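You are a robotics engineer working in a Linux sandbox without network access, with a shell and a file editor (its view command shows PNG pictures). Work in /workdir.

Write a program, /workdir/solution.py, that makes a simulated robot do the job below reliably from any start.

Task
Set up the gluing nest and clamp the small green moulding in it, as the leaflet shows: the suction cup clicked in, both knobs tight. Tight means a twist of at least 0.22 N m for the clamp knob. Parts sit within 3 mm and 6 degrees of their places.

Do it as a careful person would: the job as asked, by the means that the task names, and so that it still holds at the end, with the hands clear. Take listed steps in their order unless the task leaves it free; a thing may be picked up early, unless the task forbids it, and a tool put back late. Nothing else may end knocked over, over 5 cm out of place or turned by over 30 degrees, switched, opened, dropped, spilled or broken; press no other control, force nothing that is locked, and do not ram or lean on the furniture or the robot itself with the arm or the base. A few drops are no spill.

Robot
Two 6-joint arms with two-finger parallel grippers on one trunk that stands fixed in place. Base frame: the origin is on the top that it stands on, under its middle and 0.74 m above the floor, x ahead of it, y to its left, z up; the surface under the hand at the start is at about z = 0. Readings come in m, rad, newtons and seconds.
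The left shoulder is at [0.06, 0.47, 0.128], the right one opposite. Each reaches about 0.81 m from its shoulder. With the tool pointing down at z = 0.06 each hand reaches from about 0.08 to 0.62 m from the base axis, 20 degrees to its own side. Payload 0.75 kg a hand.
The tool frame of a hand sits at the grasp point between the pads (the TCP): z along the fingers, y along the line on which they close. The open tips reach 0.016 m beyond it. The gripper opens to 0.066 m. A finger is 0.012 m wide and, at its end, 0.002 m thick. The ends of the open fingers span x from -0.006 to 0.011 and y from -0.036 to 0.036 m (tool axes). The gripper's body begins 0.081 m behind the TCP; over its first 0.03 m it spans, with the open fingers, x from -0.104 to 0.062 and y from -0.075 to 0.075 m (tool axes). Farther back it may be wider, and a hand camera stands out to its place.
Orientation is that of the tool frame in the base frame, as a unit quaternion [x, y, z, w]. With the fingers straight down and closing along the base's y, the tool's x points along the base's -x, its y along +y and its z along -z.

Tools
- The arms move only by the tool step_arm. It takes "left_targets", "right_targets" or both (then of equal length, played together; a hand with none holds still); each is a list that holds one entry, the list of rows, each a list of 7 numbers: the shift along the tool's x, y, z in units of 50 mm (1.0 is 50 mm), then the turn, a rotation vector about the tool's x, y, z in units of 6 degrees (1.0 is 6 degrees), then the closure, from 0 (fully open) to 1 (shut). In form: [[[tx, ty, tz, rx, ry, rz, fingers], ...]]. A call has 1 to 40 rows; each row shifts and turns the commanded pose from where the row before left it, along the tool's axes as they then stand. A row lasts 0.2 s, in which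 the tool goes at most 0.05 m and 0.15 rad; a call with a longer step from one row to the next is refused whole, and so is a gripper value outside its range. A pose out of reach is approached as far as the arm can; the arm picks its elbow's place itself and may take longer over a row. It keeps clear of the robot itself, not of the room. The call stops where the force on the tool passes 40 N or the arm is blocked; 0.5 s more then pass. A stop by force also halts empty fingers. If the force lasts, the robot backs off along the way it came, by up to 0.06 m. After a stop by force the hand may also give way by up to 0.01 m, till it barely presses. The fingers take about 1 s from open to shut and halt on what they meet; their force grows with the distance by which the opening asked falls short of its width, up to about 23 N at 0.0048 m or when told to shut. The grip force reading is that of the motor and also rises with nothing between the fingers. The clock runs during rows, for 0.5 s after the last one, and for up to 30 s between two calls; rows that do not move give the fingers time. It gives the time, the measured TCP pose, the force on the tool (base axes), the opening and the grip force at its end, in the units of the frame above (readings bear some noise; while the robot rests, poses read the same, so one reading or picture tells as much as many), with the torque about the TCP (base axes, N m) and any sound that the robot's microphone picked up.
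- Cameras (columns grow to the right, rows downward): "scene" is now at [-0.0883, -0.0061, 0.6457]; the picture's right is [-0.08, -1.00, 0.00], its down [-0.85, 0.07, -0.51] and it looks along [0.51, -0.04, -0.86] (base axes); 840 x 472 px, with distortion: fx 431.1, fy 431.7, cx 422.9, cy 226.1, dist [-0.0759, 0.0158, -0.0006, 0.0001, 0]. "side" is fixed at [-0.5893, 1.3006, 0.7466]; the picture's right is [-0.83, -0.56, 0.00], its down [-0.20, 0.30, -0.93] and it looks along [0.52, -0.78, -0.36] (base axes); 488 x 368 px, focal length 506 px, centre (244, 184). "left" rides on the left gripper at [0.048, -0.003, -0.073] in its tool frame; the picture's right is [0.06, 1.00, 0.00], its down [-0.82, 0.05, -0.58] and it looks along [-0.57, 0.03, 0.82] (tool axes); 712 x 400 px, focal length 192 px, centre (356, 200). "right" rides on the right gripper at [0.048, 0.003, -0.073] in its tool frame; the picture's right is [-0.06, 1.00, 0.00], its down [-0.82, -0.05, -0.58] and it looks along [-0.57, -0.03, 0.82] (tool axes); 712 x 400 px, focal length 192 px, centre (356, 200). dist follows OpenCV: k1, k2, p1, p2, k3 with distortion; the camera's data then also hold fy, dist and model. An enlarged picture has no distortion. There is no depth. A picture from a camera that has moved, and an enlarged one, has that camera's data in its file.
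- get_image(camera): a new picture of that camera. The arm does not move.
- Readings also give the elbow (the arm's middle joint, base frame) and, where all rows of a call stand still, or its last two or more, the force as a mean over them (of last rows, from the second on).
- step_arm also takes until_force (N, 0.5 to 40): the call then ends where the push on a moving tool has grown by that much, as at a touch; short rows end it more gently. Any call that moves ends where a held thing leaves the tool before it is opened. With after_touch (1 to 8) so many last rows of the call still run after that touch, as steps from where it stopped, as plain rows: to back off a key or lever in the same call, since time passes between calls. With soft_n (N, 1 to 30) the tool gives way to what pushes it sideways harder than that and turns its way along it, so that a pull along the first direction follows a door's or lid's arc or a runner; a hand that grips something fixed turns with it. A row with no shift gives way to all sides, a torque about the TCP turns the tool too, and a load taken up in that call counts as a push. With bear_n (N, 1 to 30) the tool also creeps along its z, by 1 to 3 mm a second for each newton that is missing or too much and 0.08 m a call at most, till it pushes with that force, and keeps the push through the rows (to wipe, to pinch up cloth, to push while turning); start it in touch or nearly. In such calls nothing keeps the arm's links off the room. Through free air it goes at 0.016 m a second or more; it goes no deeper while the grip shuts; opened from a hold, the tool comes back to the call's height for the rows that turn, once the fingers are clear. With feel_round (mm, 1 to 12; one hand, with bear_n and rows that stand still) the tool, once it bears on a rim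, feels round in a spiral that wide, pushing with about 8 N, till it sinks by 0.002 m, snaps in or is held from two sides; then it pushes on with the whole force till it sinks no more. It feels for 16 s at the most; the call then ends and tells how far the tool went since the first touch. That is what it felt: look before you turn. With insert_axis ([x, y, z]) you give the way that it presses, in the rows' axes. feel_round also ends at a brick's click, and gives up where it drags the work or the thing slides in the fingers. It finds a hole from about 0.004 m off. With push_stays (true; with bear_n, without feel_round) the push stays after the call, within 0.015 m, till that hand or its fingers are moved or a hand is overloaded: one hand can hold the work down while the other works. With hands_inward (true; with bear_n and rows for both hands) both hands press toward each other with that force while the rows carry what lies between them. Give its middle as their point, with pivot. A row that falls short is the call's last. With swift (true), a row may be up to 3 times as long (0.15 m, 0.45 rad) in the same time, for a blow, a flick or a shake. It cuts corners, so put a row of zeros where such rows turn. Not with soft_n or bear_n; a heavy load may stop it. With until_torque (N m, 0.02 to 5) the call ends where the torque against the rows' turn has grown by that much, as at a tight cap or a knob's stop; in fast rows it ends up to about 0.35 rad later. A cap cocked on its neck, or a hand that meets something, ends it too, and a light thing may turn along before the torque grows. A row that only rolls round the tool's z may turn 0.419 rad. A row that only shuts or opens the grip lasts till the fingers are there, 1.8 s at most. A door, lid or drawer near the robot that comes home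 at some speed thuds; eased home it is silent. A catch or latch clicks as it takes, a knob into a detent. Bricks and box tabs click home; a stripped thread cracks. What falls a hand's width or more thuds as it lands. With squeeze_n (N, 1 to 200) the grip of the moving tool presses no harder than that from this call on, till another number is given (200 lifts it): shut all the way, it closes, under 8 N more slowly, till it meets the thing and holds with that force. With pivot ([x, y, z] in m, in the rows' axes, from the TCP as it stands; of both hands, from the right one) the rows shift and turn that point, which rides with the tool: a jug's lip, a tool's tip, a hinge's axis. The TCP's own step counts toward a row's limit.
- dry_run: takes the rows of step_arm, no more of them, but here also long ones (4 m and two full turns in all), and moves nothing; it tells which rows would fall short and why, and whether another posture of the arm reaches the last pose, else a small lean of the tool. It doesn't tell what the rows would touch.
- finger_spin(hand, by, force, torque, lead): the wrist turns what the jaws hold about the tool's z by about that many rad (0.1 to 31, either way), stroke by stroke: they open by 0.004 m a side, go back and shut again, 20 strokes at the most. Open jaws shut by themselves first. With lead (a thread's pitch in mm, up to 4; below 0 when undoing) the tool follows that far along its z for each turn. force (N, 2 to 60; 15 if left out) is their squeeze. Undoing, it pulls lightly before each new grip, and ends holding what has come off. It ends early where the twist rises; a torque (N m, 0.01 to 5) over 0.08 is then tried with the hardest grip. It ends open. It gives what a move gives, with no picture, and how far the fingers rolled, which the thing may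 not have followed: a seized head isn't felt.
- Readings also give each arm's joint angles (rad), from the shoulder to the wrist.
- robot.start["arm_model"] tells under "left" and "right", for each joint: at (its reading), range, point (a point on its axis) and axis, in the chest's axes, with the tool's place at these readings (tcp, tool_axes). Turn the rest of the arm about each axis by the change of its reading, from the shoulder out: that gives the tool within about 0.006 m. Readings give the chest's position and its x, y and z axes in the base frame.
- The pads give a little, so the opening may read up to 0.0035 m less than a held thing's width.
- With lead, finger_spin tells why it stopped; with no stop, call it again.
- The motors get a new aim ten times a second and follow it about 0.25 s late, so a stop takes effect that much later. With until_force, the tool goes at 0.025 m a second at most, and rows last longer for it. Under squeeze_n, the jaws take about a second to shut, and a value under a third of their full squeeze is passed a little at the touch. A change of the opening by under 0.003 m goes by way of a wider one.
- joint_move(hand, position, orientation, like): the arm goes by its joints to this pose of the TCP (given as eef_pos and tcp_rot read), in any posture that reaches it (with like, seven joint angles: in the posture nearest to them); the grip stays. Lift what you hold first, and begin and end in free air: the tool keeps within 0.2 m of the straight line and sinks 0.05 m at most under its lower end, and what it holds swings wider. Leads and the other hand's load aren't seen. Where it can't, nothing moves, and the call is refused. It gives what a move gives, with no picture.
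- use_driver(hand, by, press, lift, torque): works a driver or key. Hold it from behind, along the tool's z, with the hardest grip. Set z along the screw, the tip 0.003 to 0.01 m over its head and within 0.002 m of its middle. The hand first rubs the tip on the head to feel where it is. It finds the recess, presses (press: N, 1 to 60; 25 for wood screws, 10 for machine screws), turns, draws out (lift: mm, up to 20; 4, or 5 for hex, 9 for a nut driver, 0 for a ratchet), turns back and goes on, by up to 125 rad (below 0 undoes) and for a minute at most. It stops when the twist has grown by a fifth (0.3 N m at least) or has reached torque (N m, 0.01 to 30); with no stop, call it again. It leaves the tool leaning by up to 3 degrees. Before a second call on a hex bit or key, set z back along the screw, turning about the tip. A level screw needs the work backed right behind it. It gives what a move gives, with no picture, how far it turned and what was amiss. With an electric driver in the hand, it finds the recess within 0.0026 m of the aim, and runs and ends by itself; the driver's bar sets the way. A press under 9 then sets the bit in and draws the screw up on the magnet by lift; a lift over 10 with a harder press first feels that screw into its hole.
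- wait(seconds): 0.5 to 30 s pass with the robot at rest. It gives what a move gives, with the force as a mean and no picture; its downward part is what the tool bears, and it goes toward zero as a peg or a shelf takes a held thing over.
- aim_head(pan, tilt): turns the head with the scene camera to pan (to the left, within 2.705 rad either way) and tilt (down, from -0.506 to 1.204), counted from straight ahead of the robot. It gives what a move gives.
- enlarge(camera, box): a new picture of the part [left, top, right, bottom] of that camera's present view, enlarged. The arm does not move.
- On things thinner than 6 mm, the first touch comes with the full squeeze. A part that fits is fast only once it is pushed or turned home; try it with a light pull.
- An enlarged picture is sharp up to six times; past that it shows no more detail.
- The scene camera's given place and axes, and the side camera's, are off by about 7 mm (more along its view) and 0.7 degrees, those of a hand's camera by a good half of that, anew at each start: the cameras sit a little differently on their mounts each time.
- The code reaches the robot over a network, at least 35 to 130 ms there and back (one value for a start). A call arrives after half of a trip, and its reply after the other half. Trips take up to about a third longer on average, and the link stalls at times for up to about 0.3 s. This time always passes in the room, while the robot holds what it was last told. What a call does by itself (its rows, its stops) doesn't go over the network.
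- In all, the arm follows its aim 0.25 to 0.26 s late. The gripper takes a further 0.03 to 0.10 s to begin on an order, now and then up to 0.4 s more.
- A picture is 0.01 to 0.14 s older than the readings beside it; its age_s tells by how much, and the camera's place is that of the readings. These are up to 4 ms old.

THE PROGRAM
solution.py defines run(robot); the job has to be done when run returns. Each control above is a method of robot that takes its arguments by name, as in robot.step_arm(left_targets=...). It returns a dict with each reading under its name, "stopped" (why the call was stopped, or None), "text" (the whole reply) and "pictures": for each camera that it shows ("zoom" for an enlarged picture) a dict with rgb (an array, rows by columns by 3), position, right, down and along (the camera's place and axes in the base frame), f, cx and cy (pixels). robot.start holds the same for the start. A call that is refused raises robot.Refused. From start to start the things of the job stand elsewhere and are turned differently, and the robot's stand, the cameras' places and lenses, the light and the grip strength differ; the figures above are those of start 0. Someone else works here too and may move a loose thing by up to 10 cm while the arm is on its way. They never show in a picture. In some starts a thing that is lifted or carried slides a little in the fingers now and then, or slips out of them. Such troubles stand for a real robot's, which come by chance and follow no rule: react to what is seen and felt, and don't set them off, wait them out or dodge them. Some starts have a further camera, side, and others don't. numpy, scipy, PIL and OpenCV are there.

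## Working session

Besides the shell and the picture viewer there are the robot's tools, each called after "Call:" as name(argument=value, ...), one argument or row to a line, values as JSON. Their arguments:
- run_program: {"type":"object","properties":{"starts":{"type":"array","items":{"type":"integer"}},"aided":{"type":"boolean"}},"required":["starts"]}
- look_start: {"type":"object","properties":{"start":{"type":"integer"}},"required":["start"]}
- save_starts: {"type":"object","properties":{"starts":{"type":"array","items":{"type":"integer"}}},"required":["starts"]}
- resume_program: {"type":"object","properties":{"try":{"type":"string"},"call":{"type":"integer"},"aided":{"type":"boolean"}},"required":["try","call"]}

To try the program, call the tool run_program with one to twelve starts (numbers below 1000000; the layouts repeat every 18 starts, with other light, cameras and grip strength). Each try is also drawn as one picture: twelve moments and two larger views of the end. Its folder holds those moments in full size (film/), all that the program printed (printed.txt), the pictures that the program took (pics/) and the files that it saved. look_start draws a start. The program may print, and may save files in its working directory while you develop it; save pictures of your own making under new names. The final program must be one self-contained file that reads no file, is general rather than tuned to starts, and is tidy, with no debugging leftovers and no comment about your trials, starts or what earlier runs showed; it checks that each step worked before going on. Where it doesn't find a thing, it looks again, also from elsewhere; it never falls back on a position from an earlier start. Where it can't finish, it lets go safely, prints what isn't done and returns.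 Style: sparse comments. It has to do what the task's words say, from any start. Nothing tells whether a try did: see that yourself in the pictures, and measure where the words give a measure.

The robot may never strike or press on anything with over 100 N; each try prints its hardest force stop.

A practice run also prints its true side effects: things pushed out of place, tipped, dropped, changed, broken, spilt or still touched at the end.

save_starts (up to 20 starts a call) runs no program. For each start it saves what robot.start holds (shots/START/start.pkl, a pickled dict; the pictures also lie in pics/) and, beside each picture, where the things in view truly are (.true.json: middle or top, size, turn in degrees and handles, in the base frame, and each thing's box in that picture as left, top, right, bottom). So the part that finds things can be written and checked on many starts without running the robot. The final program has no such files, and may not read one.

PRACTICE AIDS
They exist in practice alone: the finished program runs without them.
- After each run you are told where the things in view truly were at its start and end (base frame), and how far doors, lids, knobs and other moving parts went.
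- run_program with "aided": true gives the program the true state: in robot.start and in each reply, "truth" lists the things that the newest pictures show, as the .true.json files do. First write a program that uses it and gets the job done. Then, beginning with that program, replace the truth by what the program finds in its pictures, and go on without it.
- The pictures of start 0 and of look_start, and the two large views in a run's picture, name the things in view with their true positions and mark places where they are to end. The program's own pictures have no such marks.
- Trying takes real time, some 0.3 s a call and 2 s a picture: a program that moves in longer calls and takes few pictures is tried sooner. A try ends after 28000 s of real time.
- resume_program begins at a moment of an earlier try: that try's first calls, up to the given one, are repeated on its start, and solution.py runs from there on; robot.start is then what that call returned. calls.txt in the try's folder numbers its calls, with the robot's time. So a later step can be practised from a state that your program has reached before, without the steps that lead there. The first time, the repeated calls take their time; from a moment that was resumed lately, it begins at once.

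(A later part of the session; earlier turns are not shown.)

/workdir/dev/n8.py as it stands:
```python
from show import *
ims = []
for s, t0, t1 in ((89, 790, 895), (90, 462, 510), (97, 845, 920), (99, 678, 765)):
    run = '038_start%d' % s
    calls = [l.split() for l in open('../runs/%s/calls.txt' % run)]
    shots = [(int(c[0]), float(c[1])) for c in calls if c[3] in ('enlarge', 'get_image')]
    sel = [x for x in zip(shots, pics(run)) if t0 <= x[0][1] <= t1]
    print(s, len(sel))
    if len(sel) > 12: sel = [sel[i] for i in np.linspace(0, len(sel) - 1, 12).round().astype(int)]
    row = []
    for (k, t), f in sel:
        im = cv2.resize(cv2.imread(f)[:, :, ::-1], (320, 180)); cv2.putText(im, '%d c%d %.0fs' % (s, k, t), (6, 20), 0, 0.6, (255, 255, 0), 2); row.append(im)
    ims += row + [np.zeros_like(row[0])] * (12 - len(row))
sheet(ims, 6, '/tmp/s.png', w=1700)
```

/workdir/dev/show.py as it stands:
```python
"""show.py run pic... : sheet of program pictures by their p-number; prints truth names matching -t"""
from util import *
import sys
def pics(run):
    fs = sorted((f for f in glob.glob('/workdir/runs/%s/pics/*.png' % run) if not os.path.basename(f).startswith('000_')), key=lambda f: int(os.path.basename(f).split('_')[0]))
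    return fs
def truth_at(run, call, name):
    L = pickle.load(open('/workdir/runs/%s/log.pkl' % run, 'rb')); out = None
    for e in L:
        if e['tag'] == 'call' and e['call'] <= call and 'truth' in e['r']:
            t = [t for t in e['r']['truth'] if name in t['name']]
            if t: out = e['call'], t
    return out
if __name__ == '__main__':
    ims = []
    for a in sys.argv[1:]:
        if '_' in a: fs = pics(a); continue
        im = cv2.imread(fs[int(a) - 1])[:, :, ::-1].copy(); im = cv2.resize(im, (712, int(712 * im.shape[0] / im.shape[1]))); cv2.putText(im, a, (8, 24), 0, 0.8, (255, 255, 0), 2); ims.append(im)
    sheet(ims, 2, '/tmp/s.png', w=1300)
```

View /tmp/s.png

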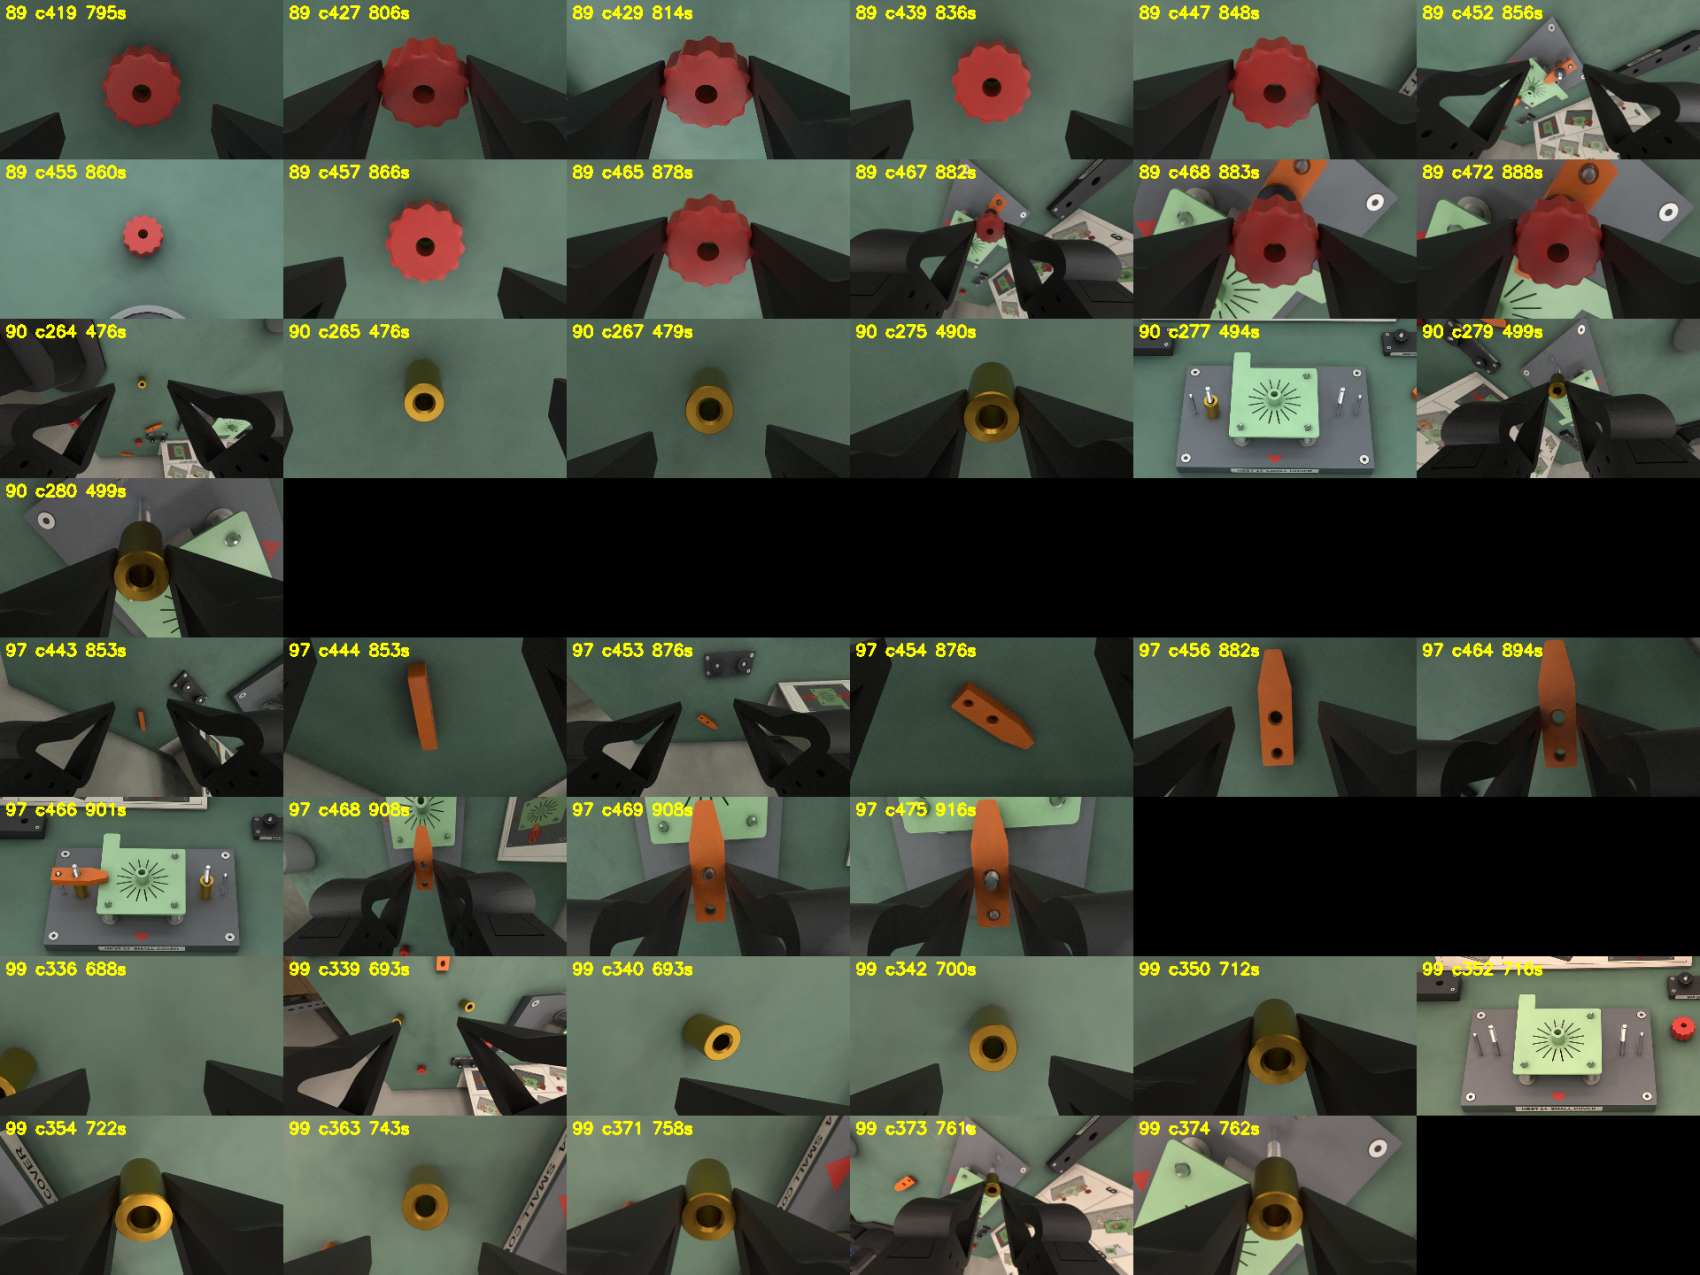

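```bash
cd /workdir/dev; sed -i 's/((89, 790, 895), (90, 462, 510), (97, 845, 920), (99, 678, 765))/((90, 435, 477), (97, 740, 854))/' n8.py; python3 n8.py; md5sum ../solution.py ../runs/038_start100/solution.py
```

```text
90 7
97 12
3f93726b29b0e0d6ce9b0f4fb3c0f40d  ../solution.py
3f93726b29b0e0d6ce9b0f4fb3c0f40d  ../runs/038_start100/solution.py
```

View /tmp/s.png

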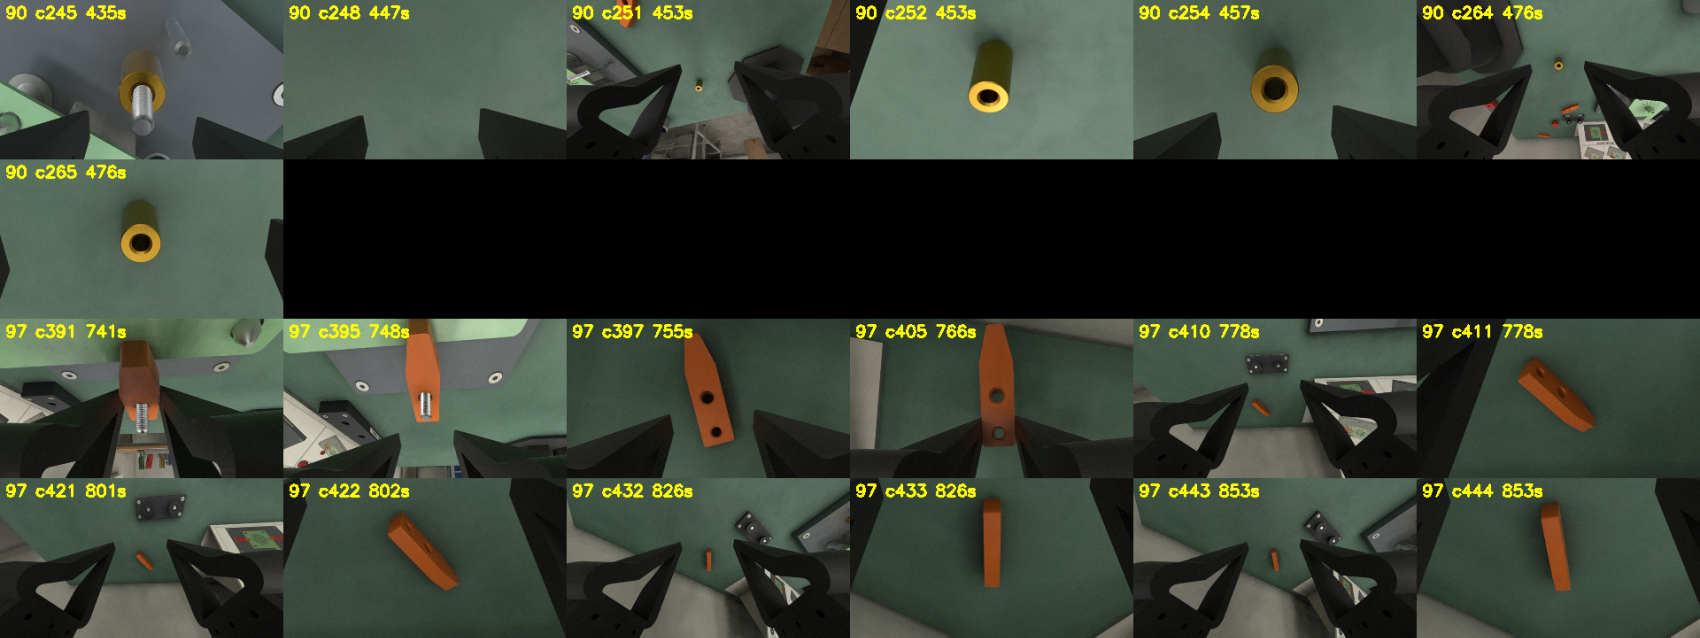

